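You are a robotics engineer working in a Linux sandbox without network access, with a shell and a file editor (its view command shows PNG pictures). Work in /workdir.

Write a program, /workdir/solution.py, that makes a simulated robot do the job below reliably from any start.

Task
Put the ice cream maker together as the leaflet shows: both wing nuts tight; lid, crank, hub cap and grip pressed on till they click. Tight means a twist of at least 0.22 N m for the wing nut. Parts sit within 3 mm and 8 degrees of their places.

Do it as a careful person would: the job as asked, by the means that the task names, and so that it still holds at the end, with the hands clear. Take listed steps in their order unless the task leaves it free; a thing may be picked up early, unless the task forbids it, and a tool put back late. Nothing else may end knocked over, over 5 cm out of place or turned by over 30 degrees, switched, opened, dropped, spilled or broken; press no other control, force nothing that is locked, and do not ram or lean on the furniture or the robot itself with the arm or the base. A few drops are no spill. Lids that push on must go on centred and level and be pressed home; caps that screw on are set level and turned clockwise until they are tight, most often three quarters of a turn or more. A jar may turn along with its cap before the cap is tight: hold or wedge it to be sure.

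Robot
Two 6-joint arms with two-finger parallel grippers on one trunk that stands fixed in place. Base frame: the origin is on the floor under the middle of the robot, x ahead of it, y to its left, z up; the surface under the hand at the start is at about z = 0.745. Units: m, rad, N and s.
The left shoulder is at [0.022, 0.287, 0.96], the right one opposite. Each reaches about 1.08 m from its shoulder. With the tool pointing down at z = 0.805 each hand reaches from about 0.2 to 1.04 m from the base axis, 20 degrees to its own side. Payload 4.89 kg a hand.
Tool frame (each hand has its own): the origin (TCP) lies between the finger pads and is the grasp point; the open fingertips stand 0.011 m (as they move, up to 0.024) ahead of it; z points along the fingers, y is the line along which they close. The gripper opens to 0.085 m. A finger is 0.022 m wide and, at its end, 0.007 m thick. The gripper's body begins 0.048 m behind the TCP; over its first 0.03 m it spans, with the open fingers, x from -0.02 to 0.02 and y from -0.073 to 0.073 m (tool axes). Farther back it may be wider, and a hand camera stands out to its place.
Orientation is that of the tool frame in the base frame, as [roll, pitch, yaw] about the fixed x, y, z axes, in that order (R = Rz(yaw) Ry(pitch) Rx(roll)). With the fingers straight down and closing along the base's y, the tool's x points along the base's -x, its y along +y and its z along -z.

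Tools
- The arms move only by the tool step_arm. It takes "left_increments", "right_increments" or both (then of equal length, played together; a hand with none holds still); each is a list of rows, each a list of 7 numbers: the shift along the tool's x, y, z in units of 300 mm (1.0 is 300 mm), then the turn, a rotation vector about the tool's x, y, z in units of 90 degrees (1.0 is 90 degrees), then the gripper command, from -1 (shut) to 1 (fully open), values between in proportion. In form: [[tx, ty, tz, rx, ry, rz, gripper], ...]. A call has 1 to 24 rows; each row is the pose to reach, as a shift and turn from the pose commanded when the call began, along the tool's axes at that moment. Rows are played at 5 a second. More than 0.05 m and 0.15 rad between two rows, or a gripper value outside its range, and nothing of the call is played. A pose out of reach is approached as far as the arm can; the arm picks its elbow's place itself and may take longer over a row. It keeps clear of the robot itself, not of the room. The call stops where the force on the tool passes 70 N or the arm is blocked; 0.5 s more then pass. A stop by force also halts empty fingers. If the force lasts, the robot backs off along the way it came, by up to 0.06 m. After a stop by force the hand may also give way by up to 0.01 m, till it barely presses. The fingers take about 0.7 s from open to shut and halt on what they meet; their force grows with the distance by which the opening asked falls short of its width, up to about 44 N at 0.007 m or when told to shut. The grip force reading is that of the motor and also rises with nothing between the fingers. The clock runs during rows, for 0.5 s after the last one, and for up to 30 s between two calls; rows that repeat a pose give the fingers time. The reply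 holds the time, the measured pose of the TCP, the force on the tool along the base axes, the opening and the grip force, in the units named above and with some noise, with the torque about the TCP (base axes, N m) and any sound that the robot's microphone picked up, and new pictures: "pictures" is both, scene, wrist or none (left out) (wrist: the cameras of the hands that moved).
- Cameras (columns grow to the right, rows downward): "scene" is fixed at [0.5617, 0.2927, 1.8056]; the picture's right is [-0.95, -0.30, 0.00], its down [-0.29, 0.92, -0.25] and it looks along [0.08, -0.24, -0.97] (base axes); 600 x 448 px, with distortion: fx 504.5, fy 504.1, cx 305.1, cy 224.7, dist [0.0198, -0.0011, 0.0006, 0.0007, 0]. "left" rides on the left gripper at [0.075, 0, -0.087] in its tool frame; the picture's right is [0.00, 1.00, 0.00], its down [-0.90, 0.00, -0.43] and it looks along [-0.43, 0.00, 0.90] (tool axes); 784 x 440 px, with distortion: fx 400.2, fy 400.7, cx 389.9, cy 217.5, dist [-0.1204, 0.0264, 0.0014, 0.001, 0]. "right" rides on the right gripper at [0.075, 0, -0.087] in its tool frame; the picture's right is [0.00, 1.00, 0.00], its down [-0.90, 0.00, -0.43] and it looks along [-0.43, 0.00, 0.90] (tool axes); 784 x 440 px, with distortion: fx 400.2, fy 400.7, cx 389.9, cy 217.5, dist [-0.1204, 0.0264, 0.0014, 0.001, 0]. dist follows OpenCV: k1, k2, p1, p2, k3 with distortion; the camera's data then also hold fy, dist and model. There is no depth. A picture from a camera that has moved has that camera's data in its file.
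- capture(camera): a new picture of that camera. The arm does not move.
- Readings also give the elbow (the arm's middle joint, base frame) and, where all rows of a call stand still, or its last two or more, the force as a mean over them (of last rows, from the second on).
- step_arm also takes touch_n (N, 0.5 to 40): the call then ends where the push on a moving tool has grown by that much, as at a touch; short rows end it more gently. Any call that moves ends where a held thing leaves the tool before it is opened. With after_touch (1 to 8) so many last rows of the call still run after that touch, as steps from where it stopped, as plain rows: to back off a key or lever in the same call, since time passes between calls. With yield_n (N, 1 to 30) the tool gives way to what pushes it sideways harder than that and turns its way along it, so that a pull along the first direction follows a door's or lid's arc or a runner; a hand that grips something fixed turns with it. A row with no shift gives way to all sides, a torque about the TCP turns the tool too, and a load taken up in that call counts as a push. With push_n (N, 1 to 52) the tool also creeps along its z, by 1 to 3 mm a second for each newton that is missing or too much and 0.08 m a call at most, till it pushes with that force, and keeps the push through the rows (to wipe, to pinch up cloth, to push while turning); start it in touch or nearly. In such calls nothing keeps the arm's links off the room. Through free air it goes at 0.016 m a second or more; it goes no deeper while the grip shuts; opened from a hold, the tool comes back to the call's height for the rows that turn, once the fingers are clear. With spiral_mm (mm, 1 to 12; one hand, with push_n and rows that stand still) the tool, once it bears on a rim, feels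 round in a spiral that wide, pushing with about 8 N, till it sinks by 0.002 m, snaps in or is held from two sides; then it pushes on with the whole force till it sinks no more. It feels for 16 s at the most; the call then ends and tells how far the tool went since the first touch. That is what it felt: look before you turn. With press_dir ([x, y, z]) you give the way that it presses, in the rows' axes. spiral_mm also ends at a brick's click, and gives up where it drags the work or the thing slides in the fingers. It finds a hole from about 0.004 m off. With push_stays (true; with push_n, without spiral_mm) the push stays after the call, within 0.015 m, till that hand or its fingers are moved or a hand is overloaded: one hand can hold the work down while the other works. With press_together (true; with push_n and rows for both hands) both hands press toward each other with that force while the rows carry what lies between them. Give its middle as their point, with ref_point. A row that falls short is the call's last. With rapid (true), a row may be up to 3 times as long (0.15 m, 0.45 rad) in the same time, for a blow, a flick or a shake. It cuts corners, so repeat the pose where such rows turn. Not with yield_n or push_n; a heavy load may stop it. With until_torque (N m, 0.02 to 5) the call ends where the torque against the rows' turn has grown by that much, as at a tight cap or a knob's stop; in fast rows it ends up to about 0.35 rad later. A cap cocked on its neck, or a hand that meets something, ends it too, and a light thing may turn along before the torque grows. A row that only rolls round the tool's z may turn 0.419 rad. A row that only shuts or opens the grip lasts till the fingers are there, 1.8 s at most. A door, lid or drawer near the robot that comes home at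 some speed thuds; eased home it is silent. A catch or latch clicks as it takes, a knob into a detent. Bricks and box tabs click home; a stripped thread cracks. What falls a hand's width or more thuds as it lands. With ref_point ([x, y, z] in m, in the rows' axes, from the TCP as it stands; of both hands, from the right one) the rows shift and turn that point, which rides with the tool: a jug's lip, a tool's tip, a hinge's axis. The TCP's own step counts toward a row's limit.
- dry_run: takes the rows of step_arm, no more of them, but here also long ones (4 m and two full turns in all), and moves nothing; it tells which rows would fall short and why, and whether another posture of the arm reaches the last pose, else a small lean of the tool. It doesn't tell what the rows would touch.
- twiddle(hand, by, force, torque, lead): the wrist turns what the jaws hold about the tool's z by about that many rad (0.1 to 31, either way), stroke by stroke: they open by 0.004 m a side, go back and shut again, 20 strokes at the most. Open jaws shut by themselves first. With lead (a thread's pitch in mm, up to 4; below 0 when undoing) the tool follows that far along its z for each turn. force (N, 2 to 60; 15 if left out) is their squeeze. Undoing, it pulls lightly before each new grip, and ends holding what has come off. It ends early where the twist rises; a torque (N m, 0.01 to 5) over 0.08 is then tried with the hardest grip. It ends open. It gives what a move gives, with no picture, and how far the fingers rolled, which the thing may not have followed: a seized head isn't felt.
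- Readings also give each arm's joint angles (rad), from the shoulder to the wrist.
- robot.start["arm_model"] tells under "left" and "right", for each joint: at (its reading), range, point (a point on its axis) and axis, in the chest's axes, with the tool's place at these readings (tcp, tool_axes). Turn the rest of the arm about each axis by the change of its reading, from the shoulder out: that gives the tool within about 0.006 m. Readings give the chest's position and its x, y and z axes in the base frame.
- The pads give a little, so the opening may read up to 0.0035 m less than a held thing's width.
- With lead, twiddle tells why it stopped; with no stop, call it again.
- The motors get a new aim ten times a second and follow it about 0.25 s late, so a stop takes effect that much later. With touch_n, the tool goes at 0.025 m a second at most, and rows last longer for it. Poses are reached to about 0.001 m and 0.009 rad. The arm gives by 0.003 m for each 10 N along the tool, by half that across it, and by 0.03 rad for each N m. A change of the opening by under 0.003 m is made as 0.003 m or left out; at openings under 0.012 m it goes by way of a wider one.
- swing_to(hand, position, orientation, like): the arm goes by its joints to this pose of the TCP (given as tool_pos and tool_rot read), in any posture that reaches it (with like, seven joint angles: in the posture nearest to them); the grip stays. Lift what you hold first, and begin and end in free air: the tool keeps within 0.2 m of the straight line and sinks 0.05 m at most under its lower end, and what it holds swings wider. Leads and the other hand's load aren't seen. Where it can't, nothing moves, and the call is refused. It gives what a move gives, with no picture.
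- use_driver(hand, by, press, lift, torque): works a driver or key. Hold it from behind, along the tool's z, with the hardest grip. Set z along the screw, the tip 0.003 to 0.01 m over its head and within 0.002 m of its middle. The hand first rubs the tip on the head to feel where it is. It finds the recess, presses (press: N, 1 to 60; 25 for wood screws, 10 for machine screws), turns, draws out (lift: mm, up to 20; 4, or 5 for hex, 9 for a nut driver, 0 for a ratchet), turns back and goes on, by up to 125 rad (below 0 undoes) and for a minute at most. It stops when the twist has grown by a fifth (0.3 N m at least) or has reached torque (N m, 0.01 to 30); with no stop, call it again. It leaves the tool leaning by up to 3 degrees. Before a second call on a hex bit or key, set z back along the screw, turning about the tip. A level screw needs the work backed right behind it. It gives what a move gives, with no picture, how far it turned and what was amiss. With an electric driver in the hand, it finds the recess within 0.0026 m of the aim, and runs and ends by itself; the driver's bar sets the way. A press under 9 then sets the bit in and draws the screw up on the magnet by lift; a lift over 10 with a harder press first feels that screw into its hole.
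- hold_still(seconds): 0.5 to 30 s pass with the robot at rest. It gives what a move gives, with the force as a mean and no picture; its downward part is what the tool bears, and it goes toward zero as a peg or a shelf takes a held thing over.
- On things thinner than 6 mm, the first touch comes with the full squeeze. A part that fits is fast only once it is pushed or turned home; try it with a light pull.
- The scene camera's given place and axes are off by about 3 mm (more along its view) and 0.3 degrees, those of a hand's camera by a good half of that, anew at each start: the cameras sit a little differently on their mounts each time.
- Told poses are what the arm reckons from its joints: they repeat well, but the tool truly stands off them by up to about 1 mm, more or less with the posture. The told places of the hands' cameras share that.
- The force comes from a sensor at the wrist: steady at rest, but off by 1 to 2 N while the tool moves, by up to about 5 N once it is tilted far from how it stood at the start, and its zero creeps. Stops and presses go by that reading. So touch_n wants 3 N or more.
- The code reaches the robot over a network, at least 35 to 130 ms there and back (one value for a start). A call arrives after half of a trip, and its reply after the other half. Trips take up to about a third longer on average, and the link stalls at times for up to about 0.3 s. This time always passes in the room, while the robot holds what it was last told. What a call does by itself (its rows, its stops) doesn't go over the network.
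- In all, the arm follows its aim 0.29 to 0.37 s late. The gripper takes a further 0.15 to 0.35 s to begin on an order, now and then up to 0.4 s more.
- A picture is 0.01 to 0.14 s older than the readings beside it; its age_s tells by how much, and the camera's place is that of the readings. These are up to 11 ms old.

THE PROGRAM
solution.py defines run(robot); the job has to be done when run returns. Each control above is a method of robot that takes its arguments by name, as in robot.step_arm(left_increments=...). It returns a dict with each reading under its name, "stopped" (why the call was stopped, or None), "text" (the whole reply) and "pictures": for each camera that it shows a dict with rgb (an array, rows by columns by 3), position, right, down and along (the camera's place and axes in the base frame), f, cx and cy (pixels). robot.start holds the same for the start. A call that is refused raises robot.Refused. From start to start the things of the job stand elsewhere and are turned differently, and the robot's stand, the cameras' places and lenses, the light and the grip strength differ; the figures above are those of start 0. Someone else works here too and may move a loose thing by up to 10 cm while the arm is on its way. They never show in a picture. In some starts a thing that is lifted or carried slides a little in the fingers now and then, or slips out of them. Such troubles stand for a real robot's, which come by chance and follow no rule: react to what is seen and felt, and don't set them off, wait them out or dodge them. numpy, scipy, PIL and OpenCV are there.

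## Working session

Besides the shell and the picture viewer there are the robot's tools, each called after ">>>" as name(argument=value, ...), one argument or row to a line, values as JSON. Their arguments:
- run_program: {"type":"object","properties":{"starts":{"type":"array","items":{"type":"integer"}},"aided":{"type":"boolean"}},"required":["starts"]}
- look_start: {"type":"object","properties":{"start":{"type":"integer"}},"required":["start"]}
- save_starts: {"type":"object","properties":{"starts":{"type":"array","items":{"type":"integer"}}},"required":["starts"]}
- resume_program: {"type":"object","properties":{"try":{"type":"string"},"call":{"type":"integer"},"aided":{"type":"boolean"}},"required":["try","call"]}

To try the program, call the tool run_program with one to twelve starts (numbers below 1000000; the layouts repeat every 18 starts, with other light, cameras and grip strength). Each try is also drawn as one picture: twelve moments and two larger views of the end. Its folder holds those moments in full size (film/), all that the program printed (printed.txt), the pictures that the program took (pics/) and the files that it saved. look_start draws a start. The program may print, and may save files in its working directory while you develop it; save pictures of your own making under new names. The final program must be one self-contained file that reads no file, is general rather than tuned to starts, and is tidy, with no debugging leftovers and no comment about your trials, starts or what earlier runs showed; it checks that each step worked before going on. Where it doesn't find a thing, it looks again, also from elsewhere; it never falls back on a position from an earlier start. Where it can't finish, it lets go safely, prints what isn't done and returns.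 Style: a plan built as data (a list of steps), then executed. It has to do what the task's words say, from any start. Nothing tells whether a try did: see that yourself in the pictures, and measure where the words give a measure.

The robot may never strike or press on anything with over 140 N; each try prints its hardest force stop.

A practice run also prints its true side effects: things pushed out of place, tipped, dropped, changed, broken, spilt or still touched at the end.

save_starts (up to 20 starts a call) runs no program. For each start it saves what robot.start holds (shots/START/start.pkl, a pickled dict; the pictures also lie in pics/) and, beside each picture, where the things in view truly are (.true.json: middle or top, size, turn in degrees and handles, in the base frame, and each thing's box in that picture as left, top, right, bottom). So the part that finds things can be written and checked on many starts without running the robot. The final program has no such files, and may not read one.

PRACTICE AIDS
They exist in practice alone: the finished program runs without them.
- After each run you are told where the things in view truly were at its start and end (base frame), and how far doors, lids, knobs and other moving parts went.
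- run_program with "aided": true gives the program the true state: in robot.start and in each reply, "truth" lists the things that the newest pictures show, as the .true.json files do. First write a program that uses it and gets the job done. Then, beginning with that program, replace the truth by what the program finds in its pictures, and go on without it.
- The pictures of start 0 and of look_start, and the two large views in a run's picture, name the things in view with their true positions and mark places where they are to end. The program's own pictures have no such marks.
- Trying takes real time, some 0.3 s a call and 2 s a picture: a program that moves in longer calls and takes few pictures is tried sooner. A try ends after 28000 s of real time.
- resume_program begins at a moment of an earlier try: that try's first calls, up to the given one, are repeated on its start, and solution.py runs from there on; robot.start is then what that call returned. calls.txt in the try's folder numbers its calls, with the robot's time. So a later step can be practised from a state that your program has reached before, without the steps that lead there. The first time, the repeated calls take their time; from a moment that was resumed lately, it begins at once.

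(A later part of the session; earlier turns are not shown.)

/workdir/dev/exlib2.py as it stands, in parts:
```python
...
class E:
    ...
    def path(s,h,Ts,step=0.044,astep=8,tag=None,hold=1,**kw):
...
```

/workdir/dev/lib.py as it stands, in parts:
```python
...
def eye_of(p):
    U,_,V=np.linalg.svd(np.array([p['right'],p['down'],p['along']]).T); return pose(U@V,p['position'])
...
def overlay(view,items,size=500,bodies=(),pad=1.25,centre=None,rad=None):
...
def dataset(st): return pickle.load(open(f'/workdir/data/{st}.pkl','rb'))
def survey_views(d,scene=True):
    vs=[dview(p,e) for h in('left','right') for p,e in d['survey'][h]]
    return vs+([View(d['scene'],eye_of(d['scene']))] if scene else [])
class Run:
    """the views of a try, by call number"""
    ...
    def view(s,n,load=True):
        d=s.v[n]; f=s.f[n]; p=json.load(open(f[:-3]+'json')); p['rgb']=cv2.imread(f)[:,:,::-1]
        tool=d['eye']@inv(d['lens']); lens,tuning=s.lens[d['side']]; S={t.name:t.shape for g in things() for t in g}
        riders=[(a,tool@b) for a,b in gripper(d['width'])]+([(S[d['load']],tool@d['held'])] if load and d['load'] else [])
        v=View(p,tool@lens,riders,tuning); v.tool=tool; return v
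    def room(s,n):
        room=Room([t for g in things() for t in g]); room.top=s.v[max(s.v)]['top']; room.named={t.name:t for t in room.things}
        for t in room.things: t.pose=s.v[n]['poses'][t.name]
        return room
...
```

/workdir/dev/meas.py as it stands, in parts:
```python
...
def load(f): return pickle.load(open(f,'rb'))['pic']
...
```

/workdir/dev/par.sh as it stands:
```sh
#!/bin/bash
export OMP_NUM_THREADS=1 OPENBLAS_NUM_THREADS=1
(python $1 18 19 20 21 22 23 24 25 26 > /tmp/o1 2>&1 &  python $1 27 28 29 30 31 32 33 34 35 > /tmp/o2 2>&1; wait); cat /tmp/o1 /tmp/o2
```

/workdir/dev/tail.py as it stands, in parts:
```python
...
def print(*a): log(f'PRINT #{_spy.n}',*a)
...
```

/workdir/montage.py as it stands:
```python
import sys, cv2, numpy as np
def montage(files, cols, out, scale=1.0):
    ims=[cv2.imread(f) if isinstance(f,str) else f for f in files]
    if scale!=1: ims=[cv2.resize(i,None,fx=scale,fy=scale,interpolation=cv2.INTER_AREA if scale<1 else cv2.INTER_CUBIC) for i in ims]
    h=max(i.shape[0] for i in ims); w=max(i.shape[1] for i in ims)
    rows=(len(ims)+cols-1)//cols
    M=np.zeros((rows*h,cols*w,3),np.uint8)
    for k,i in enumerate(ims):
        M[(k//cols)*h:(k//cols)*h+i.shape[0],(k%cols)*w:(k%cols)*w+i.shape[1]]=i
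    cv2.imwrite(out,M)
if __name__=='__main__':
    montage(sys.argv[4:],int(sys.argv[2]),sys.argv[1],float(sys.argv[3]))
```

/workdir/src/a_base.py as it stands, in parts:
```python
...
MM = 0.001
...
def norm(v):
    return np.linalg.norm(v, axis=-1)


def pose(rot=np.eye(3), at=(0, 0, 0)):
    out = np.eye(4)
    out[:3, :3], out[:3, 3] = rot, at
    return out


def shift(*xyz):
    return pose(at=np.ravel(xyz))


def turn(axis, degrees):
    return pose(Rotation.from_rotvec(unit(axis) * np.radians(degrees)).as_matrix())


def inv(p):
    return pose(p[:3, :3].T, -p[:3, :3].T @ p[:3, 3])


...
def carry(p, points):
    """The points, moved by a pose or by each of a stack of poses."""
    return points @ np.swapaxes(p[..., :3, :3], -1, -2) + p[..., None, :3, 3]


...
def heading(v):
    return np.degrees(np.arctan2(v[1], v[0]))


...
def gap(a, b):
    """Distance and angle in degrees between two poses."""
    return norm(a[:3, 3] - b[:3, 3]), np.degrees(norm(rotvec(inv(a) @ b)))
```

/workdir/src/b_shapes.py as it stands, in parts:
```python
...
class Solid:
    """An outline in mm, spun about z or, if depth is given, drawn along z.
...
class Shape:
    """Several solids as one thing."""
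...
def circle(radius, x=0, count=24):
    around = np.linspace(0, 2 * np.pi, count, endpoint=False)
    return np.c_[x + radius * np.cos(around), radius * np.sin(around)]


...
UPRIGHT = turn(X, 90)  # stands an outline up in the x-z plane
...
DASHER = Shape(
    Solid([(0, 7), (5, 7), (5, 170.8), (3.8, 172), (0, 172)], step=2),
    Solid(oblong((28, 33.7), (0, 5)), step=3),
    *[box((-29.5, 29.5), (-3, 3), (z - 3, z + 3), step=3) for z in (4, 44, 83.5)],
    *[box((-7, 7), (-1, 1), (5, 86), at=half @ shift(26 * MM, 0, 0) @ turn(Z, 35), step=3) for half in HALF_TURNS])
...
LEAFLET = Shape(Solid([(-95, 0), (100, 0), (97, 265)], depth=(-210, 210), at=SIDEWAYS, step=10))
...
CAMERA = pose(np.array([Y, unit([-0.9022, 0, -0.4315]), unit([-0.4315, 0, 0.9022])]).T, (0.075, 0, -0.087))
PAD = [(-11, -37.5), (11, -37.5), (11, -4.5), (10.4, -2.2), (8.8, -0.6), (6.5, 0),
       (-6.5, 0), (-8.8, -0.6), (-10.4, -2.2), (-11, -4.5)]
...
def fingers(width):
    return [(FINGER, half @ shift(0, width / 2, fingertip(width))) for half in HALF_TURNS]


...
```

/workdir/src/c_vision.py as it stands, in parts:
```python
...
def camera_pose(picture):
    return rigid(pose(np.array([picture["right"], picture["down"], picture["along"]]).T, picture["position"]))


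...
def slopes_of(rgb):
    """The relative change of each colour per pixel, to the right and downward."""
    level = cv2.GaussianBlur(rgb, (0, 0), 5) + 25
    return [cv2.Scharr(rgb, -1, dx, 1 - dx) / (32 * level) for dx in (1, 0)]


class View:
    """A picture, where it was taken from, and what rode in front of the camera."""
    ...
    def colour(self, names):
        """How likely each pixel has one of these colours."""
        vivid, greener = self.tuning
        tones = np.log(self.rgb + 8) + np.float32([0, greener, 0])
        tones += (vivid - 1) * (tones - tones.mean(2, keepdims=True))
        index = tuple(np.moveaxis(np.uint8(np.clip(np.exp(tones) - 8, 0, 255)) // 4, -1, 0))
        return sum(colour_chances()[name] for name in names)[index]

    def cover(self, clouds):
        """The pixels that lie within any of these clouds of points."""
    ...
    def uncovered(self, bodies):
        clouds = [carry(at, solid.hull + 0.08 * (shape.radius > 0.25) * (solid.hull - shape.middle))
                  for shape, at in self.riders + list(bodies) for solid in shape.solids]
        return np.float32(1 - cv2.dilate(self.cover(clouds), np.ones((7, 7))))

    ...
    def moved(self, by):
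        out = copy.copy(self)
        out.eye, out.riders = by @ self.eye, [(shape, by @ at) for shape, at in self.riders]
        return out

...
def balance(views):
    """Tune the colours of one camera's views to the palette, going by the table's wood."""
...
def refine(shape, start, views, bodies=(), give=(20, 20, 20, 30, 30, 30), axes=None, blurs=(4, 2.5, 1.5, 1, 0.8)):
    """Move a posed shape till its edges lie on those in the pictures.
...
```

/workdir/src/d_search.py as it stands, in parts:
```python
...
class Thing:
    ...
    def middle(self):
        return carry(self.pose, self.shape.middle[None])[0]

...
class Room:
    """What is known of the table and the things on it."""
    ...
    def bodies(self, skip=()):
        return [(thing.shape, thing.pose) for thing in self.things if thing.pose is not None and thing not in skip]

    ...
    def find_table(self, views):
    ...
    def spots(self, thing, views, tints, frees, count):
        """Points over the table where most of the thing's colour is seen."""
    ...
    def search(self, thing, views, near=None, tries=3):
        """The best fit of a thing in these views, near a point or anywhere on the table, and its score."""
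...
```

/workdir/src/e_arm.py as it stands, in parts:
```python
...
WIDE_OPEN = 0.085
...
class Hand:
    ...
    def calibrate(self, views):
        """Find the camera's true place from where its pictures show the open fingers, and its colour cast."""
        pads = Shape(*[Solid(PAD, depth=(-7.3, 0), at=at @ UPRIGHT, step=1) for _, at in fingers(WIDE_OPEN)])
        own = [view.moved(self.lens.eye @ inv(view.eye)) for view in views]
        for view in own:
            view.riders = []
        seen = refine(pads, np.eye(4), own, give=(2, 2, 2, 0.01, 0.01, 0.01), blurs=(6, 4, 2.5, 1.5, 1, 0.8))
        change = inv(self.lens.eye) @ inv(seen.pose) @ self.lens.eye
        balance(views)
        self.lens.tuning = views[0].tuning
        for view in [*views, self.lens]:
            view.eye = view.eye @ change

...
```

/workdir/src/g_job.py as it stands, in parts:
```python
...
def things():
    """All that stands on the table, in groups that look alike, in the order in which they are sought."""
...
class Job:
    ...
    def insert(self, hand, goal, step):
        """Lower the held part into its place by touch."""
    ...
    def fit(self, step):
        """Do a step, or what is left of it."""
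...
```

```bash
cd /workdir; cat > dev/cal2.py <<'E'
from lib import *
pads = Shape(*[Solid(PAD, depth=(-7.3, 0), at=at @ UPRIGHT, step=1) for _, at in fingers(WIDE_OPEN)])
for d in sorted(glob.glob('/workdir/runs/02[01]_start*')):
    if not os.path.exists(d+'/views.pkl'): continue
    R=Run(d.split('/')[-1][:3],d.split('start')[-1]); out=[]
    for side in ('left','right'):
        ns=[n for n in sorted(R.v) if R.v[n]['side']==side][:6]
        own=[R.view(n).moved(np.eye(4)) for n in ns]
        for v in own: v.riders=[]; v.eye=CAMERA
        b=copy.copy(own[0]); b.rgb=np.minimum(np.max([v.rgb for v in own],0),110); b.slopes=slopes_of(b.rgb)
        dark=np.float32(b.rgb.max(2)<90)
        fits=[refine(pads,shift(np.multiply(o,MM)),[b],give=(2,2,2,.01,.01,.01),blurs=(4,2.5,1.5,1)) for o in itertools.product((-2.5,0,2.5),repeat=3)]
        def sc(f):
            m=b.cover([carry(f.pose,s.hull) for s in pads.solids])
            return f.share,dark[m>0].mean()
        fits.sort(key=lambda f:-f.share); best=fits[0]; other=[f for f in fits if gap(f.pose,best.pose)[0]>1.5*MM][0]
        fin=refine(pads,best.pose,own,give=(2,2,2,.01,.01,.01),blurs=(1.5,1,0.8))
        out.append(f'{((R.lens[side][0]-CAMERA)[:3,3]*1000+fin.pose[:3,3]*1000).round(1)} {np.round(sc(best),2)} {np.round(sc(other),2)}')
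    print(d[-11:],*out)
E
python dev/cal2.py
```

```text
020_start55 [-0. -0. -0.] [0.36 0.86] [0.36 0.84] [-4.   2.5  4.9] [0.39 0.78] [0.35 0.84]
020_start56 [-4.2  2.4  4.7] [0.41 0.84] [0.35 0.94] [-4.   2.6  4.2] [0.36 0.84] [0.31 0.85]
020_start59 [-0. -0. -0.] [0.34 0.81] [0.3  0.82] [-4.1  2.5  4.8] [0.38 0.73] [0.38 0.74]
020_start66 [-4.2 -2.8  4.2] [0.41 0.72] [0.31 0.78] [-4.1  2.5  4.8] [0.37 0.74] [0.36 0.74]
020_start71 [-4.1 -2.5  4.3] [0.42 0.75] [0.39 0.85] [-4.  -2.7  4.3] [0.38 0.84] [0.38 0.81]
021_start72 [-4.3  2.6  4.4] [0.4  0.75] [0.33 0.8 ] [-0.  0. -0.] [0.34 0.78] [0.29 0.75]
021_start74 [-0. -0. -0.] [0.37 0.88] [0.27 0.81] [-4.2  2.5  4.4] [0.38 0.75] [0.29 0.87]
021_start75 [-1.3  0.8  1.6] [0.31 0.76] [0.31 0.76] [-0. -0. -0.] [0.3  0.77] [0.29 0.8 ]
021_start76 [-0. -0. -0.] [0.34 0.88] [0.3  0.89] [ 0. -0. -0.] [0.42 0.77] [0.37 0.88]
021_start78 [-4.  -2.8  4.2] [0.39 0.75] [0.35 0.78] [-4.   2.4  4.7] [0.39 0.74] [0.38 0.76]
021_start80 [-4.2 -2.6  4.2] [0.41 0.72] [0.35 0.73] [-4.3  2.7  4.5] [0.38 0.73] [0.3  0.79]
021_start83 [-4.2 -2.3  4.4] [0.39 0.75] [0.38 0.88] [-3.8 -2.3  4.7] [0.38 0.85] [0.37 0.96]
021_start85 [-4.1 -2.7  4.2] [0.39 0.75] [0.33 0.87] [-3.9  2.5  4.6] [0.41 0.75] [0.38 0.74]
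021_start86 [-0. -0. -0.] [0.33 0.86] [0.31 0.76] [-4.1  2.6  4.4] [0.43 0.76] [0.36 0.84]
```

```bash
cd /workdir; cat > dev/cal2.py <<'E'
from lib import *
def pads_at(w): return Shape(*[Solid(PAD, depth=(-7.3, 0), at=at @ shift(0,w,0) @ UPRIGHT, step=1) for _, at in fingers(WIDE_OPEN)])
pads=pads_at(0)
for d in sorted(glob.glob('/workdir/runs/02[01]_start*')):
    if not os.path.exists(d+'/views.pkl'): continue
    R=Run(d.split('/')[-1][:3],d.split('start')[-1]); out=[]
    for side in ('left','right'):
        ns=[n for n in sorted(R.v) if R.v[n]['side']==side][:6]
        own=[R.view(n).moved(np.eye(4)) for n in ns]
        for v in own: v.riders=[]; v.eye=CAMERA
        bright=np.max([v.rgb for v in own],(0,3))>90
        fits=[refine(pads,shift(np.multiply(o,MM)),own[::3],give=(2,2,2,.01,.01,.01)) for o in itertools.product((-2,2),(-2,0,2),(-3,0,3))]
        def sc(f):
            a,b,c=[own[0].cover([carry(f.pose@shift(0,side*k*MM,0),s.hull) for s,side in zip(pads.solids,(1,-1))])>0 for k in (-1,0,1)]
            return bright[a&~b].mean()-bright[b&~c].mean()
        fits.sort(key=lambda f:-sc(f)-f.share); best=fits[0]; other=[f for f in fits if gap(f.pose,best.pose)[0]>1.5*MM][0]
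        fin=refine(pads,best.pose,own,give=(2,2,2,.01,.01,.01),blurs=(1.5,1,0.8))
        out.append(f'{((R.lens[side][0]-CAMERA)[:3,3]*1000+fin.pose[:3,3]*1000).round(1)} {sc(best):.2f}+{best.share:.2f} {sc(other):.2f}+{other.share:.2f}')
    print(d[-11:],*out)
E
python dev/cal2.py
```

```text
020_start55 [-0. -0. -0.] 0.50+0.43 0.47+0.31 [-0. -0. -0.] 0.44+0.40 0.39+0.33
020_start56 [-4.2  2.4  4.7] 0.46+0.37 0.42+0.39 [-0. -0. -0.] 0.72+0.33 0.34+0.38
020_start59 [-0. -0. -0.] 0.58+0.37 0.39+0.27 [-0. -0. -0.] 0.39+0.42 0.35+0.36
020_start66 [-0. -0. -0.] 0.32+0.39 0.39+0.29 [ 0.  0. -0.] 0.56+0.46 0.34+0.27
020_start71 [ 0. -0. -0.] 0.45+0.42 0.45+0.36 [-0. -0. -0.] 0.43+0.41 0.38+0.35
021_start72 [-0. -0. -0.] 0.47+0.44 0.44+0.37 [-0.  0. -0.] 0.49+0.46 0.36+0.25
021_start74 [-0. -0. -0.] 0.63+0.45 0.45+0.27 [-0. -0.  0.] 0.46+0.39 0.36+0.34
021_start75 [-0. -0. -0.] 0.41+0.35 0.30+0.28 [-0. -0. -0.] 0.60+0.36 0.55+0.26
021_start76 [-0. -0. -0.] 0.42+0.38 0.42+0.24 [ 3.9 -2.2 -4.4] 0.48+0.43 0.40+0.36
021_start78 [ 0. -0. -0.] 0.52+0.43 0.40+0.46 [-0. -0. -0.] 0.42+0.39 0.42+0.34
021_start80 [-4.1 -2.5  4.8] 0.48+0.35 0.36+0.37 [-0.  0. -0.] 0.35+0.40 0.39+0.26
021_start83 [-0.  0. -0.] 0.54+0.44 0.44+0.35 [ 0.  0. -0.] 0.53+0.40 0.42+0.35
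021_start85 [-0. -0. -0.] 0.59+0.38 0.40+0.25 [-0.  0. -0.] 0.41+0.38 0.37+0.36
021_start86 [-0. -0. -0.] 0.44+0.40 0.38+0.26 [-0.  0. -0.] 0.56+0.42 0.45+0.37
```

```bash
cd /workdir; grep -n "^HALF_TURNS\|^CAMERA\|^PAD\|^UPRIGHT" src/*.py; python - <<'E'
import sys; sys.path.insert(0,'dev')
from lib import *
pads = Shape(*[Solid(PAD, depth=(-7.3, 0), at=at @ UPRIGHT, step=1) for _, at in fingers(WIDE_OPEN)])
R=Run(21,78); ns=[n for n in sorted(R.v) if R.v[n]['side']=='left'][:6]
own=[R.view(n) for n in ns]; v=own[0]; T=v.tool
mx=np.max([x.rgb for x in own],0)
a,b,c=[v.cover([carry(T@shift(0,side*k*MM,0),s.hull) for s,side in zip(pads.solids,(1,-1))])>0 for k in (-1,0,1)]
im=np.uint8(mx[:,:,::-1]).copy(); im[a&~b]=(0,255,0); im[b&~c]=(255,0,255)
cv2.imwrite('/tmp/a.png',im)
E
```

```text
src/b_shapes.py:173:HALF_TURNS = [np.eye(4), turn(Z, 180)]
src/b_shapes.py:174:UPRIGHT = turn(X, 90)  # stands an outline up in the x-z plane
src/b_shapes.py:222:CAMERA = pose(np.array([Y, unit([-0.9022, 0, -0.4315]), unit([-0.4315, 0, 0.9022])]).T, (0.075, 0, -0.087))
src/b_shapes.py:223:PAD = [(-11, -37.5), (11, -37.5), (11, -4.5), (10.4, -2.2), (8.8, -0.6), (6.5, 0),
```

View /tmp/a.png

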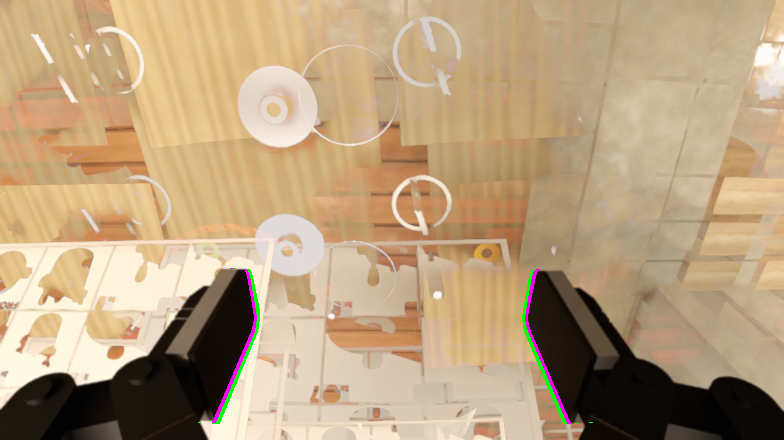

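```bash
cd /workdir; python - <<'E'
import sys; sys.path.insert(0,'dev')
from lib import *
pads = Shape(*[Solid(PAD, depth=(-7.3, 0), at=at @ UPRIGHT, step=1) for _, at in fingers(WIDE_OPEN)])
R=Run(21,76); ns=[n for n in sorted(R.v) if R.v[n]['side']=='right'][:6]
own=[R.view(n) for n in ns]; v=own[0]; T=v.tool
mx=np.max([x.rgb for x in own],0)
a,b,c=[v.cover([carry(T@shift(0,side*k*MM,0),s.hull) for s,side in zip(pads.solids,(1,-1))])>0 for k in (-1,0,1)]
bright=mx.max(2)>90; print(bright[a&~b].mean(),bright[b&~c].mean())
im=np.uint8(mx[:,:,::-1]).copy(); im[a&~b]=(0,255,0); im[b&~c]=(255,0,255)
cv2.imwrite('/tmp/a.png',im)
E
```

```text
1.0 0.6084507042253521
```

View /tmp/a.png

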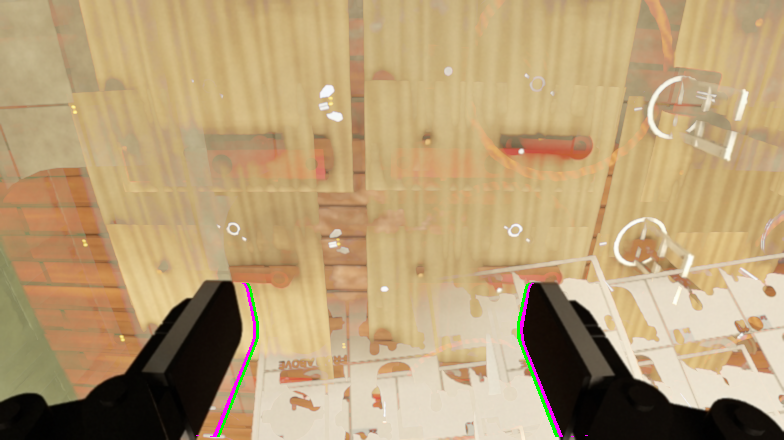

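```bash
cd /workdir; sed -i 's/for k in (-1,0,1)\]/for k in (-3,0,3)]/' dev/cal2.py; python dev/cal2.py
```

```text
020_start55 [-0. -0. -0.] 0.81+0.43 0.77+0.31 [-0. -0. -0.] 0.78+0.40 0.46+0.33
020_start56 [-0. -0. -0.] 0.78+0.39 0.77+0.26 [-0. -0. -0.] 0.85+0.33 0.45+0.38
020_start59 [-0. -0. -0.] 0.81+0.41 0.74+0.27 [-0. -0. -0.] 0.78+0.42 0.69+0.28
020_start66 [-0. -0. -0.] 0.74+0.39 0.75+0.25 [ 0.  0. -0.] 0.83+0.46 0.63+0.27
020_start71 [ 0. -0. -0.] 0.81+0.42 0.71+0.27 [-0. -0. -0.] 0.78+0.41 0.62+0.26
021_start72 [-0. -0. -0.] 0.79+0.45 0.76+0.28 [-0.  0. -0.] 0.78+0.46 0.66+0.29
021_start74 [-0. -0. -0.] 0.86+0.45 0.77+0.27 [-0. -0.  0.] 0.79+0.39 0.64+0.21
021_start75 [-0. -0. -0.] 0.73+0.38 0.65+0.21 [-0. -0. -0.] 0.82+0.36 0.79+0.26
021_start76 [-0. -0. -0.] 0.79+0.38 0.76+0.24 [ 3.9 -2.2 -4.4] 0.81+0.43 0.48+0.36
021_start78 [ 0. -0. -0.] 0.81+0.43 0.46+0.46 [-0. -0. -0.] 0.79+0.39 0.46+0.34
021_start80 [-0. -0.  0.] 0.74+0.38 0.73+0.26 [-0.  0. -0.] 0.75+0.40 0.62+0.25
021_start83 [-0.  0. -0.] 0.82+0.44 0.77+0.32 [ 0.  0. -0.] 0.82+0.40 0.45+0.37
021_start85 [-0. -0. -0.] 0.83+0.38 0.70+0.28 [-0.  0. -0.] 0.77+0.38 0.68+0.24
021_start86 [-0. -0. -0.] 0.78+0.40 0.74+0.26 [-0.  0. -0.] 0.83+0.42 0.49+0.37
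```

```bash
cd /workdir; python - <<'E'
s=open('src/e_arm.py').read()
a=s.index("        seen = refine(pads, np.eye(4), own"); b=s.index("        change = inv(self.lens.eye)")
s=s[:a]+'''        bright = np.max([view.rgb for view in own], (0, 3)) > 90

        def fitness(fit):
            """How well the edges fit, and how well the pads' inner sides part dark from bright."""
            wide, mid, slim = [own[0].cover([carry(shift(0, side * by, 0) @ fit.pose, solid.hull)
                                             for solid, side in zip(pads.solids, (1, -1))]) for by in (-0.003, 0, 0.003)]
            return fit.share + bright[wide > mid].mean() - bright[mid > slim].mean()

        give = 2, 2, 2, 0.01, 0.01, 0.01
        seen = max((refine(pads, shift(np.multiply(off, MM)), own[::3], give=give)
                    for off in itertools.product((-2, 2), (-2, 0, 2), (-3, 0, 3))), key=fitness)
        seen = refine(pads, seen.pose, own, give=give, blurs=(1.5, 1, 0.8))
'''+s[b:]
open('src/e_arm.py','w').write(s)
E
sed -n '1,/PRINT #48/p' runs/021_start80/log.txt | cut -c1-200 | tail -12; sed -n 40,49p runs/021_start80/calls.txt | cut -c1-150; for f in runs/02[01]_start*/log.txt; do grep -H -B1 "slipped" $f | grep -v "^--" | cut -c1-200; done
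```

```text
STEP can t=0 #0
survey #26 t=28.2 tub:2 bridge:1 crank:2 dasher:1 lid:1 can:1 bushing:1 cap:2 grip:2 nut:2 nut:1 tub=[733.2  44.5 827.4] yaw=-88 true=[-88.0] boards=[[72.0, -24.0], [73.0, 37.0]]
 polish #33 can share=0.68 [63.9 70.4 70.2] seen=[ 96.3 100.   96.8] c=[750.6 450.3 808. ] yaw=43 tilt=0.0 ERR=[0.6 0.3 1. ] true yaw=-81.0 tilt=0
 tub #39 share=0.60 [60.1 61.9 58.2] seen=[100. 100. 100.] moved [ 0.1  0.1 -1.3] -0.14
 sight #39 tub share=0.60 [60.1 61.9 58.2] seen=[100. 100. 100.] moved [-0.  0. -0.] c=[733.3  44.6 826.2] yaw=-88 tilt=0.0 ERR=[ 0.3 -0.4  0.2] true yaw=-88.0 tilt=0
 take #39 left can (0, 0, 92) open=85 cost=0.5 lean 0->0 tilt 0->0 [733.2  44.5 761.9]
   #43 t=84.7 l n=10 p=[751.  450.9 858.5] F=[0.1, -0.2, 0.6] Mz=0.02 w=85.3 {'touch_n': 5}  
   #44 t=86.2 l n=4 p=[749.8 449.7 849.9] F=[0.0, -0.2, 0.6] Mz=0.01 w=85.3 {'touch_n': 5}  
   #45 t=88.5 l n=1 p=[749.8 449.6 850.2] F=[-0.6, -0.3, 0.8] Mz=0.0 w=76.0   
 took #45 share=0.64 [64.2] seen=[100.] w=76.0
   #48 t=96.2 l n=13 p=[ 737.1  139.2 1033.3] F=[0.1, 0.2, 0.5] Mz=0.0 w=4.0  the held thing left the tool; the comman {'heard': 'thud'}
PRINT #48 can: the can slipped out of the fingers
40 78.5 s step_arm
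41 81.8 s step_arm
42 81.9 s capture
43 84.7 s step_arm
44 86.2 s step_arm
45 88.5 s step_arm
46 90.3 s step_arm
47 94.0 s step_arm
48 96.2 s step_arm
49 97.8 s step_arm
runs/020_start55/log.txt-   #193 t=362.7 l n=5 p=[710.3 370.5 825.9] F=[0.3, -0.4, -0.1] Mz=0.0 w=0.0  the held thing left the tool; the comman 
runs/020_start55/log.txt:PRINT #193 bushing: the bushing slipped out of the fingers
runs/020_start55/log.txt-   #241 t=452.9 l n=5 p=[711.  370.9 825.5] F=[0.1, -0.5, -0.4] Mz=-0.01 w=0.0  the held thing left the tool; the comman 
runs/020_start55/log.txt:PRINT #241 bushing: the bushing slipped out of the fingers
runs/020_start59/log.txt-   #119 t=228.3 l n=5 p=[627.4 529.1 825.8] F=[-0.4, 0.0, 0.1] Mz=0.02 w=0.0  the held thing left the tool; the comman 
runs/020_start59/log.txt:PRINT #119 lid: the lid slipped out of the fingers
runs/020_start59/log.txt-   #576 t=1129.2 l n=5 p=[695.9  97.6 971.1] F=[-0.6, -0.4, -0.4] Mz=0.0 w=0.0  the held thing left the tool; the comman 
runs/020_start59/log.txt:PRINT #576 crank: the crank slipped out of the fingers
runs/021_start75/log.txt-   #538 t=1072.4 r n=16 p=[ 665.9 -306.9 1027.3] F=[0.3, -0.4, 0.7] Mz=-0.01 w=0.0  the held thing left the tool; the comm {'heard': 'thud'}
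runs/021_start75/log.txt:PRINT #538 hub cap: the hub cap slipped out of the fingers
runs/021_start76/log.txt-   #287 t=569.4 r n=17 p=[ 831.7 -184.5 1005.8] F=[0.7, -0.1, -0.2] Mz=0.01 w=0.0  the held thing left the tool; the comm {'heard': 'thud'}
runs/021_start76/log.txt:PRINT #287 bridge: the bridge slipped out of the fingers
runs/021_start80/log.txt-   #48 t=96.2 l n=13 p=[ 737.1  139.2 1033.3] F=[0.1, 0.2, 0.5] Mz=0.0 w=4.0  the held thing left the tool; the comman {'heard': 'thud'}
runs/021_start80/log.txt:PRINT #48 can: the can slipped out of the fingers
runs/021_start85/log.txt-   #279 t=483.6 r n=5 p=[ 542.4 -207.3  785.9] F=[0.3, -1.1, -0.5] Mz=0.03 w=17.6  the held thing left the tool; the comma 
runs/021_start85/log.txt:PRINT #279 first wing nut: the first wing nut slipped out of the fingers
```

```bash
cd /workdir; sed -n '/    def spots(self/,/    def inside/p' src/d_search.py; cat > /tmp/q.py <<'E'
import sys; sys.path.insert(0,'/workdir/dev')
from lib import *
R=Run(21,83); ns=sorted(R.v)[:12]; views=[R.view(n) for n in ns]; room=R.room(sorted(R.v)[13])
d=room.named['dasher']
tints=[v.colour(d.colours) for v in views]; frees=[v.uncovered(room.bodies()) for v in views]
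print(np.array(room.spots(d,views,tints,frees,6)))
at=shift(0.907,0.266,0.755)@turn(Z,-144)
cv2.imwrite('/tmp/a.png',np.vstack([np.hstack([overlay(v,[(DASHER,at)],size=330) for v in views[k:k+3]]) for k in (0,3)]))
print(room.search(d,views)[0], room.search(d,views,near=np.array([0.907,0.266,0.84]))[0], refine(DASHER,at,views,room.bodies()).share)
E
python /tmp/q.py
```

```text
    def spots(self, thing, views, tints, frees, count):
        """Points over the table where most of the thing's colour is seen."""
        shape = thing.shape
        cell = max(shape.radius / 10, 3 * MM)
        votes, grids = [], []
        tops = np.arange(0.015, shape.high[2] + 0.02, 0.05) if thing.loose else [min(shape.high[2] * 0.7, 0.1)]
        for height in tops:
            grid = level_grid(self.top.min(0), self.top.max(0), cell, TABLE + height)
            total, weight = 0, 0.3
            for view, tint, free in zip(views, tints, frees):
                laid = np.dstack(view.flatten(grid, cv2.blur(tint * free, (3, 3)), free))
                inner, outer = (cv2.GaussianBlur(laid, (0, 0), k * shape.radius / cell) for k in (0.45, 1.2))
                stands_out = inner[..., 0] / (inner[..., 1] + 0.05) - outer[..., 0] / (outer[..., 1] + 0.05)
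                total, weight = total + inner[..., 1] * np.sqrt(np.maximum(stands_out, 0)), weight + inner[..., 1]
            votes.append(total / weight)
            grids.append(grid)
        votes, points, out = np.ravel(votes), np.reshape(grids, (-1, 3)), []
        while len(out) < count and votes.max() > 0.08:
            out.append(points[np.argmax(votes)])
            votes[norm((points - out[-1])[:, :2]) < shape.radius] = 0
        return out

    def fits_in(self, thing, at):
        """Whether a thing could lie so: on the table, and not inside another."""
        points = carry(at, thing.shape.skin[::len(thing.shape.skin) // 200 + 1])
        middle = tuple(np.float32(points.mean(0)[:2]))
        sunk = self.distance(points, [thing]) < -3 * MM - 0.03 * thing.shape.radius
        return cv2.pointPolygonTest(np.float32(self.top[:, :2]), middle, False) > 0 and sunk.mean() < 0.08

    def search(self, thing, views, near=None, tries=3):
        """The best fit of a thing in these views, near a point or anywhere on the table, and its score."""
        others = self.bodies([thing] + [other for other in self.things if thing.loose and "board" in other.colours])
        tints = [view.colour(thing.colours) * view.cover([self.top]) for view in views]
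        frees = [view.uncovered(others) for view in views]
        floors = (TABLE, BOARD) if thing.loose else (TABLE,)
        found = []
        for spot in [near] if near is not None else self.spots(thing, views, tints, frees, tries):
            centre = np.r_[spot[:2], TABLE + 0.005 + thing.shape.middle[2] * 0.8]
            patches = [Patch(view, thing, centre, tint, free) for view, tint, free in zip(views, tints, frees)]
            patches.sort(key=lambda patch: -patch.in_sight / norm(patch.eye - centre))
            patches = [patch for patch in patches[:4] if patch.in_sight > 0.2]
            if patches:
                found += [(score, at, [patch.view for patch in patches])
                          for score, at in guesses(thing, patches, centre, floors, self) if self.fits_in(thing, at)]
        found.sort(key=lambda guess: -guess[0])
        give = (5, 5, 5, 10, 10, 10) if thing.loose else (8, 8, 1, 0.1, 0.1, 5)
        fits = [(score, refine(thing.shape, at, seen_in, self.bodies([thing]), give, blurs=(2.5, 1.5, 1, 0.8)))
                for score, at, seen_in in found[:7] if score > 0.6 * found[0][0]]
        return max([(score * fit.share ** 2, fit) for score, fit in fits], key=lambda pair: pair[0], default=(0, None))

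    def polish(self, thing, at, views):
        """The closest fit near a pose; one that stands level is preferred where it fits as well."""
        shape, bodies, chance = thing.shape, self.bodies([thing]), np.random.default_rng(0)
        best = refine(shape, at, views, bodies, (4, 4, 4, 6, 6, 6), blurs=(3, 2, 1.3, 0.8))
        for jolt in chance.normal(size=(5, 6)):
            middle = carry(best.pose, shape.middle[None])[0]
            start = shift(1.2 * MM * jolt[:3]) @ about(middle, turn(jolt[3:], 3)) @ best.pose
            fit = refine(shape, start, views, bodies, (4, 4, 4, 6, 6, 6), blurs=(2.5, 1.5, 1, 0.8))
            best = max(best, fit, key=lambda fit: fit.share)
        if shape is BRIDGE and tilt(best.pose) > 90:
            best.pose = best.pose @ about(shape.middle, turn(X, 180))
        if tilt(best.pose) < 12:
            start = about(carry(best.pose, shape.middle[None])[0], swing(best.pose[:3, 2], Z)) @ best.pose
            flat = refine(shape, start, views, bodies, (4, 4, 3, 0.003, 0.003, 6), blurs=(3, 2, 1.3, 1, 0.8))
            best = flat if flat.share > best.share - 0.04 else best
        over = self.distance(carry(best.pose, shape.skin), [thing]).min()
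        if -4 * MM < over < 2 * MM:
            best.pose = shift(0, 0, -over / 2) @ best.pose
        return best

    def inside(self, point):
[[ 1.0988  0.1106  0.76  ]
 [ 1.0157  0.1568  0.86  ]
 [ 1.1081  0.203   0.76  ]
 [ 1.0896  0.0183  0.76  ]
 [ 1.0064 -0.0372  0.86  ]
 [ 1.0064  0.0645  0.86  ]]
0 0.0405923319991112 0.5282897965632625
```

View /tmp/a.png

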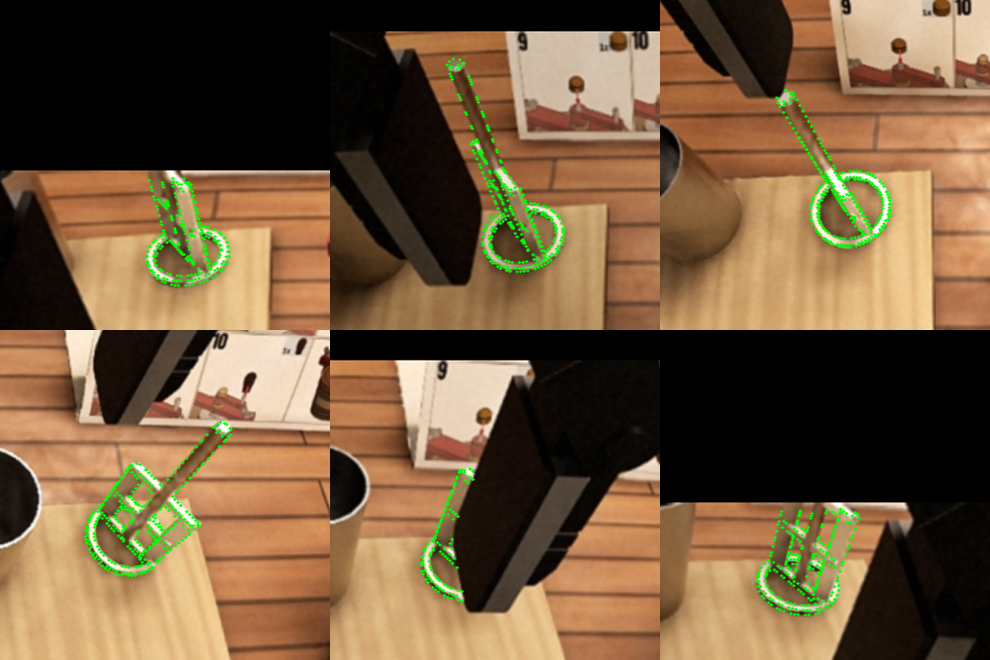

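```bash
cd /workdir; cat > /tmp/q.py <<'E'
import sys; sys.path.insert(0,'/workdir/dev')
from lib import *
for d in sorted(glob.glob('/workdir/runs/02[01]_start*')):
    if not os.path.exists(d+'/views.pkl'): continue
    R=Run(d.split('/')[-1][:3],d.split('start')[-1]); out=[]; last=None
    for n in sorted(R.v)[12:]:
        p=R.v[n]['poses']['leaflet']
        s=None if p is None else (p[:2,3].round(2).tolist(),round(heading(p[:3,0])))
        if s!=last or not out: out.append((n,s)); last=s
    print(d[-11:],out, R.v[max(R.v)]['top'][:,0].max().round(2))
R=Run(21,83); ns=sorted(R.v)[:12]
cv2.imwrite('/tmp/a.png',np.vstack([np.hstack([cv2.resize(np.uint8(R.view(n).rgb[::-1,::-1,::-1]),None,fx=.5,fy=.5) for n in ns[k:k+3]]) for k in (0,3,6,9)]))
E
python /tmp/q.py
```

```text
020_start55 [(29, ([1.1, 0.1], -92))] 1.35
020_start56 [(29, ([1.1, 0.09], -99))] 1.36
020_start59 [(29, ([1.07, 0.07], -106))] 1.31
020_start66 [(29, ([1.0, 0.05], -89))] 1.26
020_start71 [(29, ([1.14, -0.01], -75))] 1.36
021_start72 [(29, ([1.09, -0.01], -103))] 1.31
021_start74 [(29, ([1.1, 0.09], -99))] 1.36
021_start75 [(29, ([1.04, -0.1], -109))] 1.26
021_start76 [(29, ([1.12, -0.06], -81))] 1.36
021_start78 [(29, ([1.08, 0.1], -84))] 1.31
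021_start80 [(29, ([1.08, 0.04], -89))] 1.31
021_start83 [(29, ([1.25, 0.1], -91))] 1.37
021_start85 [(29, ([1.06, 0.09], -79))] 1.31
021_start86 [(29, ([1.02, 0.1], -95))] 1.26
```

View /tmp/a.png

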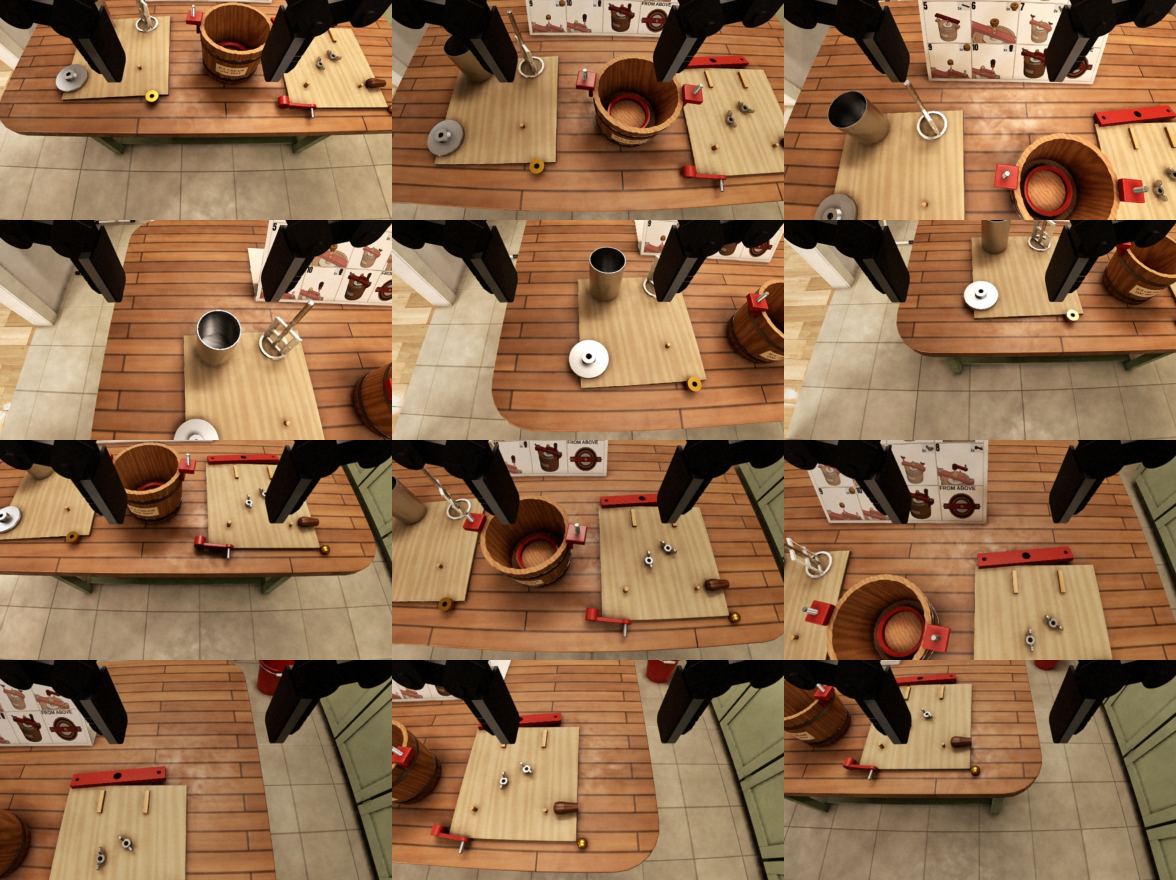

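```bash
cd /workdir; sed -n '/    def survey(self, groups/,/^def label_side/p' src/d_search.py; grep -n "^def balance" -A16 src/c_vision.py; ls shots | wc -l; cat > dev/lf.py <<'E'
from lib import *
for st in map(int,sys.argv[1:]):
    S=pickle.load(open(f'/workdir/shots/{st}/start.pkl','rb')); p=S['pictures']['scene']
    T=[t for t in json.load(open(f'/workdir/shots/{st}/pics/000_scene.true.json'))['things'] if 'leaflet' in t['name']]
    room=Room([t for g in things() for t in g]); room.top=pickle.load(open(f'/workdir/data/setup{18+st%18}.pkl','rb'))[0]
    v=View(p,camera_pose(p)); balance([v]); lf=room.things[0]
    t=time.time(); sc,fit=room.search(lf,[v])
    ref=pickle.load(open(f'/workdir/data/setup{18+st%18}.pkl','rb'))[1]['leaflet']
    print(st,fit and (fit.pose[:2,3].round(3),round(heading(fit.pose[:3,0])),round(fit.share,2)),ref[:2,3].round(3),round(heading(ref[:3,0])),[(np.round(t['centre'],2),t['yaw']) for t in T],f'{time.time()-t:.0f}s')
E
dev/par.sh dev/lf.py
```

```text
    def survey(self, groups, views):
        """Find the things of each group; of those that look alike, the plainest is taken first."""
        for group in groups:
            missing = [thing for thing in group if thing.pose is None and thing.fitted is None]
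            while missing:
                results = [self.search(thing, views) for thing in missing]
                best = np.argmax([score for score, _ in results])
                thing, fit = missing.pop(best), results[best][1]
                if fit:
                    thing.pose = fit.pose


def label_side(at, views, bodies):
109:def balance(views):
110-    """Tune the colours of one camera's views to the palette, going by the table's wood."""
111-    red, green, blue = np.log(np.vstack([view.rgb[::4, ::4].reshape(-1, 3) for view in views]) + 8).T
112-    light = (red + green + blue) / 3
113-    wood = (red - green > max(0.22, 0.75 * np.percentile(red - green, 85))) & (np.abs(light - 4.75) < 0.4)
114-    if wood.any():
115-        vivid = np.median((0.84 - 0.3 * (light - 4.75))[wood] / (red - blue)[wood].clip(0.1))
116-        greener = np.median((0.54 * red + 0.46 * blue - green)[wood])
117-        for view in views:
118-            view.tuning = float(np.clip(vivid, 0.7, 1.4)), float(np.clip(greener, -0.06, 0.06))
119-
120-
121-def unhidden(points, eye, bodies, depth=-0.2 * MM):
122-    """Whether the lines from the points to the eye keep out of the bodies."""
123-    free = np.ones(len(points), bool)
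124-    for shape, at in bodies:
125-        start = carry(inv(at), points)
38
18 None [ 1.094 -0.   ] -95 [] 1s
19 (array([1.027, 0.095]), -92, np.float64(0.41)) [1.093 0.097] -92 [] 0s
20 (array([1.066, 0.084]), -99, np.float64(0.61)) [1.096 0.087] -99 [] 0s
21 (array([ 1.035, -0.11 ]), -109, np.float64(0.78)) [ 1.038 -0.098] -109 [] 0s
22 (array([ 1.116, -0.055]), -81, np.float64(0.36)) [ 1.116 -0.056] -81 [] 0s
23 (array([1.031, 0.084]), -106, np.float64(0.55)) [1.07  0.064] -106 [] 0s
24 (array([1.09 , 0.083]), -94, np.float64(0.3)) [1.076 0.096] -88 [] 0s
25 (array([1.046, 0.034]), -87, np.float64(0.69)) [1.044 0.036] -87 [] 0s
26 (array([1.096, 0.03 ]), -92, np.float64(0.32)) [1.085 0.032] -89 [] 0s
27 (array([1.041, 0.052]), -83, np.float64(0.4)) [1.118 0.063] -82 [] 1s
28 (array([ 0.914, -0.144]), -89, np.float64(0.39)) [ 0.966 -0.146] -82 [] 0s
29 (array([1.059, 0.079]), -94, np.float64(0.27)) [1.123 0.074] -91 [] 0s
30 (array([0.995, 0.053]), -91, np.float64(0.59)) [0.998 0.048] -89 [] 0s
31 (array([1.063, 0.094]), -82, np.float64(0.41)) [1.055 0.093] -79 [] 0s
32 (array([1.021, 0.1  ]), -95, np.float64(0.72)) [1.015 0.103] -95 [] 0s
33 (array([0.973, 0.191]), -82, np.float64(0.74)) [0.967 0.191] -82 [(array([0.97, 0.19, 0.88]), -82.0)] 0s
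34 (array([ 1.097, -0.105]), -98, np.float64(0.56)) [ 1.089 -0.094] -98 [] 0s
35 (array([1.124, 0.039]), -80, np.float64(0.35)) [1.121 0.04 ] -76 [] 0s
```

```bash
cd /workdir; sed -n '/^def dataset/,/^def true_pose/p' dev/lib.py | head -30; cat > dev/lf.py <<'E'
from lib import *
def cases():
    for st in range(18,36):
        d=dataset(st+18); vs=survey_views(d,False); balance(vs[:6]); balance(vs[6:])
        yield st+18,vs,d['truth'].get('ice cream maker leaflet'),None
    for d in sorted(glob.glob('/workdir/runs/02[01]_start*')):
        if os.path.exists(d+'/views.pkl'):
            R=Run(d.split('/')[-1][:3],d.split('start')[-1]); T=[t for v in R.v.values() for t in v['truth'] if 'leaflet' in t['name']]
            yield int(d.split('start')[-1]),[R.view(n) for n in sorted(R.v)[:12]],T[0] if T else None,d
E
python - <<'E'
import sys; sys.path.insert(0,'/workdir/dev')
from lf import *
for st,vs,T,d in cases():
    room=Room([t for g in things() for t in g]); room.find_table(vs); lf=room.things[0]
    sc,fit=room.search(lf,vs)
    print(st%18,fit and (fit.pose[:2,3].round(2).tolist(),round(heading(fit.pose[:3,0])),round(float(fit.share),2)),T and (np.round(T['centre'],2).tolist(),T['yaw']))
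E
```

```text
def dataset(st): return pickle.load(open(f'/workdir/data/{st}.pkl','rb'))
def survey_views(d,scene=True):
    vs=[dview(p,e) for h in('left','right') for p,e in d['survey'][h]]
    return vs+([View(d['scene'],eye_of(d['scene']))] if scene else [])
class Run:
    """the views of a try, by call number"""
    def __init__(s,run,st):
        s.dir=glob.glob(f'/workdir/runs/{int(run):03d}_start{st}')[0]; s.v={d['n']:d for d in pickle.load(open(s.dir+'/views.pkl','rb'))}
        s.f=dict(zip(sorted(s.v),sorted([f for f in glob.glob(s.dir+'/pics/*.png') if '/000_' not in f and 'scene' not in f],key=lambda f:int(os.path.basename(f).split('_')[0]))))
        s.lens={d['side']:(d['lens'],d['tuning']) for d in s.v.values()}
    def view(s,n,load=True):
        d=s.v[n]; f=s.f[n]; p=json.load(open(f[:-3]+'json')); p['rgb']=cv2.imread(f)[:,:,::-1]
        tool=d['eye']@inv(d['lens']); lens,tuning=s.lens[d['side']]; S={t.name:t.shape for g in things() for t in g}
        riders=[(a,tool@b) for a,b in gripper(d['width'])]+([(S[d['load']],tool@d['held'])] if load and d['load'] else [])
        v=View(p,tool@lens,riders,tuning); v.tool=tool; return v
    def room(s,n):
        room=Room([t for g in things() for t in g]); room.top=s.v[max(s.v)]['top']; room.named={t.name:t for t in room.things}
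        for t in room.things: t.pose=s.v[n]['poses'][t.name]
        return room
    def upto(s,n,k=3): return [s.view(m) for m in [m for m in sorted(s.v) if m<=n][-k:]]
0 ([1.09, -0.0], -95, 0.64) ([1.09, -0.0, 0.88], -95.0)
1 ([1.09, 0.1], -90, 0.5) ([1.1, 0.1, 0.88], -92.0)
2 ([1.1, 0.09], -99, 0.63) ([1.1, 0.09, 0.88], -99.0)
3 ([1.04, -0.1], -109, 0.61) ([1.04, -0.1, 0.88], -109.0)
4 ([1.12, -0.06], -81, 0.62) ([1.12, -0.06, 0.88], -81.0)
5 ([1.07, 0.06], -106, 0.64) ([1.07, 0.06, 0.88], -106.0)
6 ([1.08, 0.1], -88, 0.63) ([1.08, 0.1, 0.88], -88.0)
7 ([1.04, 0.04], -87, 0.55) ([1.05, 0.03, 0.88], -87.0)
8 ([1.09, 0.03], -91, 0.51) ([1.08, 0.04, 0.88], -89.0)
9 ([1.1, 0.17], -81, 0.46) ([1.12, 0.06, 0.88], -82.0)
10 ([0.97, -0.15], -82, 0.58) ([0.97, -0.14, 0.88], -82.0)
11 ([1.12, 0.07], -91, 0.65) ([1.12, 0.08, 0.88], -91.0)
12 ([1.0, 0.05], -89, 0.59) ([1.0, 0.05, 0.88], -89.0)
13 ([1.06, 0.09], -79, 0.49) ([1.06, 0.09, 0.88], -79.0)
14 ([1.02, 0.1], -95, 0.63) ([1.02, 0.1, 0.88], -95.0)
15 ([0.97, 0.19], -82, 0.57) ([0.97, 0.19, 0.88], -82.0)
16 ([1.09, -0.09], -98, 0.64) ([1.09, -0.09, 0.88], -98.0)
17 ([1.12, 0.04], -76, 0.71) ([1.12, 0.04, 0.88], -75.0)
1 ([1.1, 0.1], -92, 0.64) ([1.1, 0.1, 0.88], -92.0)
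2 ([1.1, 0.09], -99, 0.63) ([1.1, 0.09, 0.88], -99.0)
5 ([1.07, 0.07], -106, 0.63) ([1.07, 0.06, 0.88], -106.0)
12 ([1.0, 0.05], -89, 0.54) ([1.0, 0.05, 0.88], -89.0)
17 ([1.14, -0.01], -75, 0.52) ([1.12, 0.04, 0.88], -75.0)
0 ([1.09, -0.01], -103, 0.33) ([1.09, -0.0, 0.88], -95.0)
2 ([1.1, 0.09], -99, 0.65) ([1.1, 0.09, 0.88], -99.0)
3 ([1.04, -0.1], -109, 0.56) ([1.04, -0.1, 0.88], -109.0)
4 ([1.12, -0.06], -81, 0.55) ([1.12, -0.06, 0.88], -81.0)
6 ([1.08, 0.1], -84, 0.4) ([1.08, 0.1, 0.88], -88.0)
8 ([1.08, 0.04], -89, 0.64) ([1.08, 0.04, 0.88], -89.0)
11 ([1.25, 0.1], -91, 0.51) ([1.12, 0.08, 0.88], -91.0)
13 ([1.06, 0.09], -79, 0.68) ([1.06, 0.09, 0.88], -79.0)
14 ([1.02, 0.1], -95, 0.62) ([1.02, 0.1, 0.88], -95.0)
```

```bash
cd /workdir; cat > /tmp/q.py <<'E'
import sys; sys.path.insert(0,'/workdir/dev')
from lf import *
def e(fit,T): return 'none' if not fit else f"{norm(fit.pose[:2,3]-T['centre'][:2])*1000:4.0f}/{(heading(fit.pose[:3,0])-T['yaw']):3.0f}/{fit.share:.2f}"
for st,vs,T,d in cases():
    room=Room([t for g in things() for t in g]); room.find_table(vs); lf=room.things[0]
    if d: p=json.load(open(d+'/pics/000_scene.json')); p['rgb']=cv2.imread(d+'/pics/000_scene.png')[:,:,::-1]
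    else: p=dataset(st)['scene']
    sv=View(p,eye_of(p)); balance([sv])
    a=room.search(lf,vs); b=room.search(lf,vs+[sv])
    mid=carry(a[1].pose,LEAFLET.middle[None])[0]
    c=max([a]+[room.search(lf,vs,near=mid+np.r_[o,0]) for o in circle(0.1,count=4)],key=lambda r:r[0])
    g=max([b]+[room.search(lf,vs+[sv],near=mid+np.r_[o,0]) for o in circle(0.1,count=4)],key=lambda r:r[0])
    if any(norm(x[1].pose[:2,3]-T['centre'][:2])>0.012 or abs(heading(x[1].pose[:3,0])-T['yaw'])>3 for x in (a,b,c,g)): print(st%18,*[e(x[1],T)+f' {x[0]:.3f} |' for x in (a,b,c,g)])
E
python /tmp/q.py
```

```text
9  113/  1/0.46 0.020 |    6/  0/0.49 0.052 |    4/  0/0.71 0.106 |    4/  0/0.71 0.106 |
17   52/ -0/0.52 0.035 |    3/ -1/0.60 0.131 |    1/ -0/0.77 0.216 |    3/ -0/0.65 0.144 |
0    3/ -8/0.33 0.027 |    3/ -0/0.57 0.085 |    3/ -0/0.63 0.118 |    4/ -0/0.61 0.105 |
6    3/  4/0.40 0.020 |    3/  0/0.41 0.043 |    1/ -0/0.64 0.124 |    2/  0/0.60 0.095 |
11  133/ -0/0.51 0.014 |    3/  0/0.62 0.060 |  137/  0/0.69 0.059 |   11/ -0/0.68 0.063 |
```

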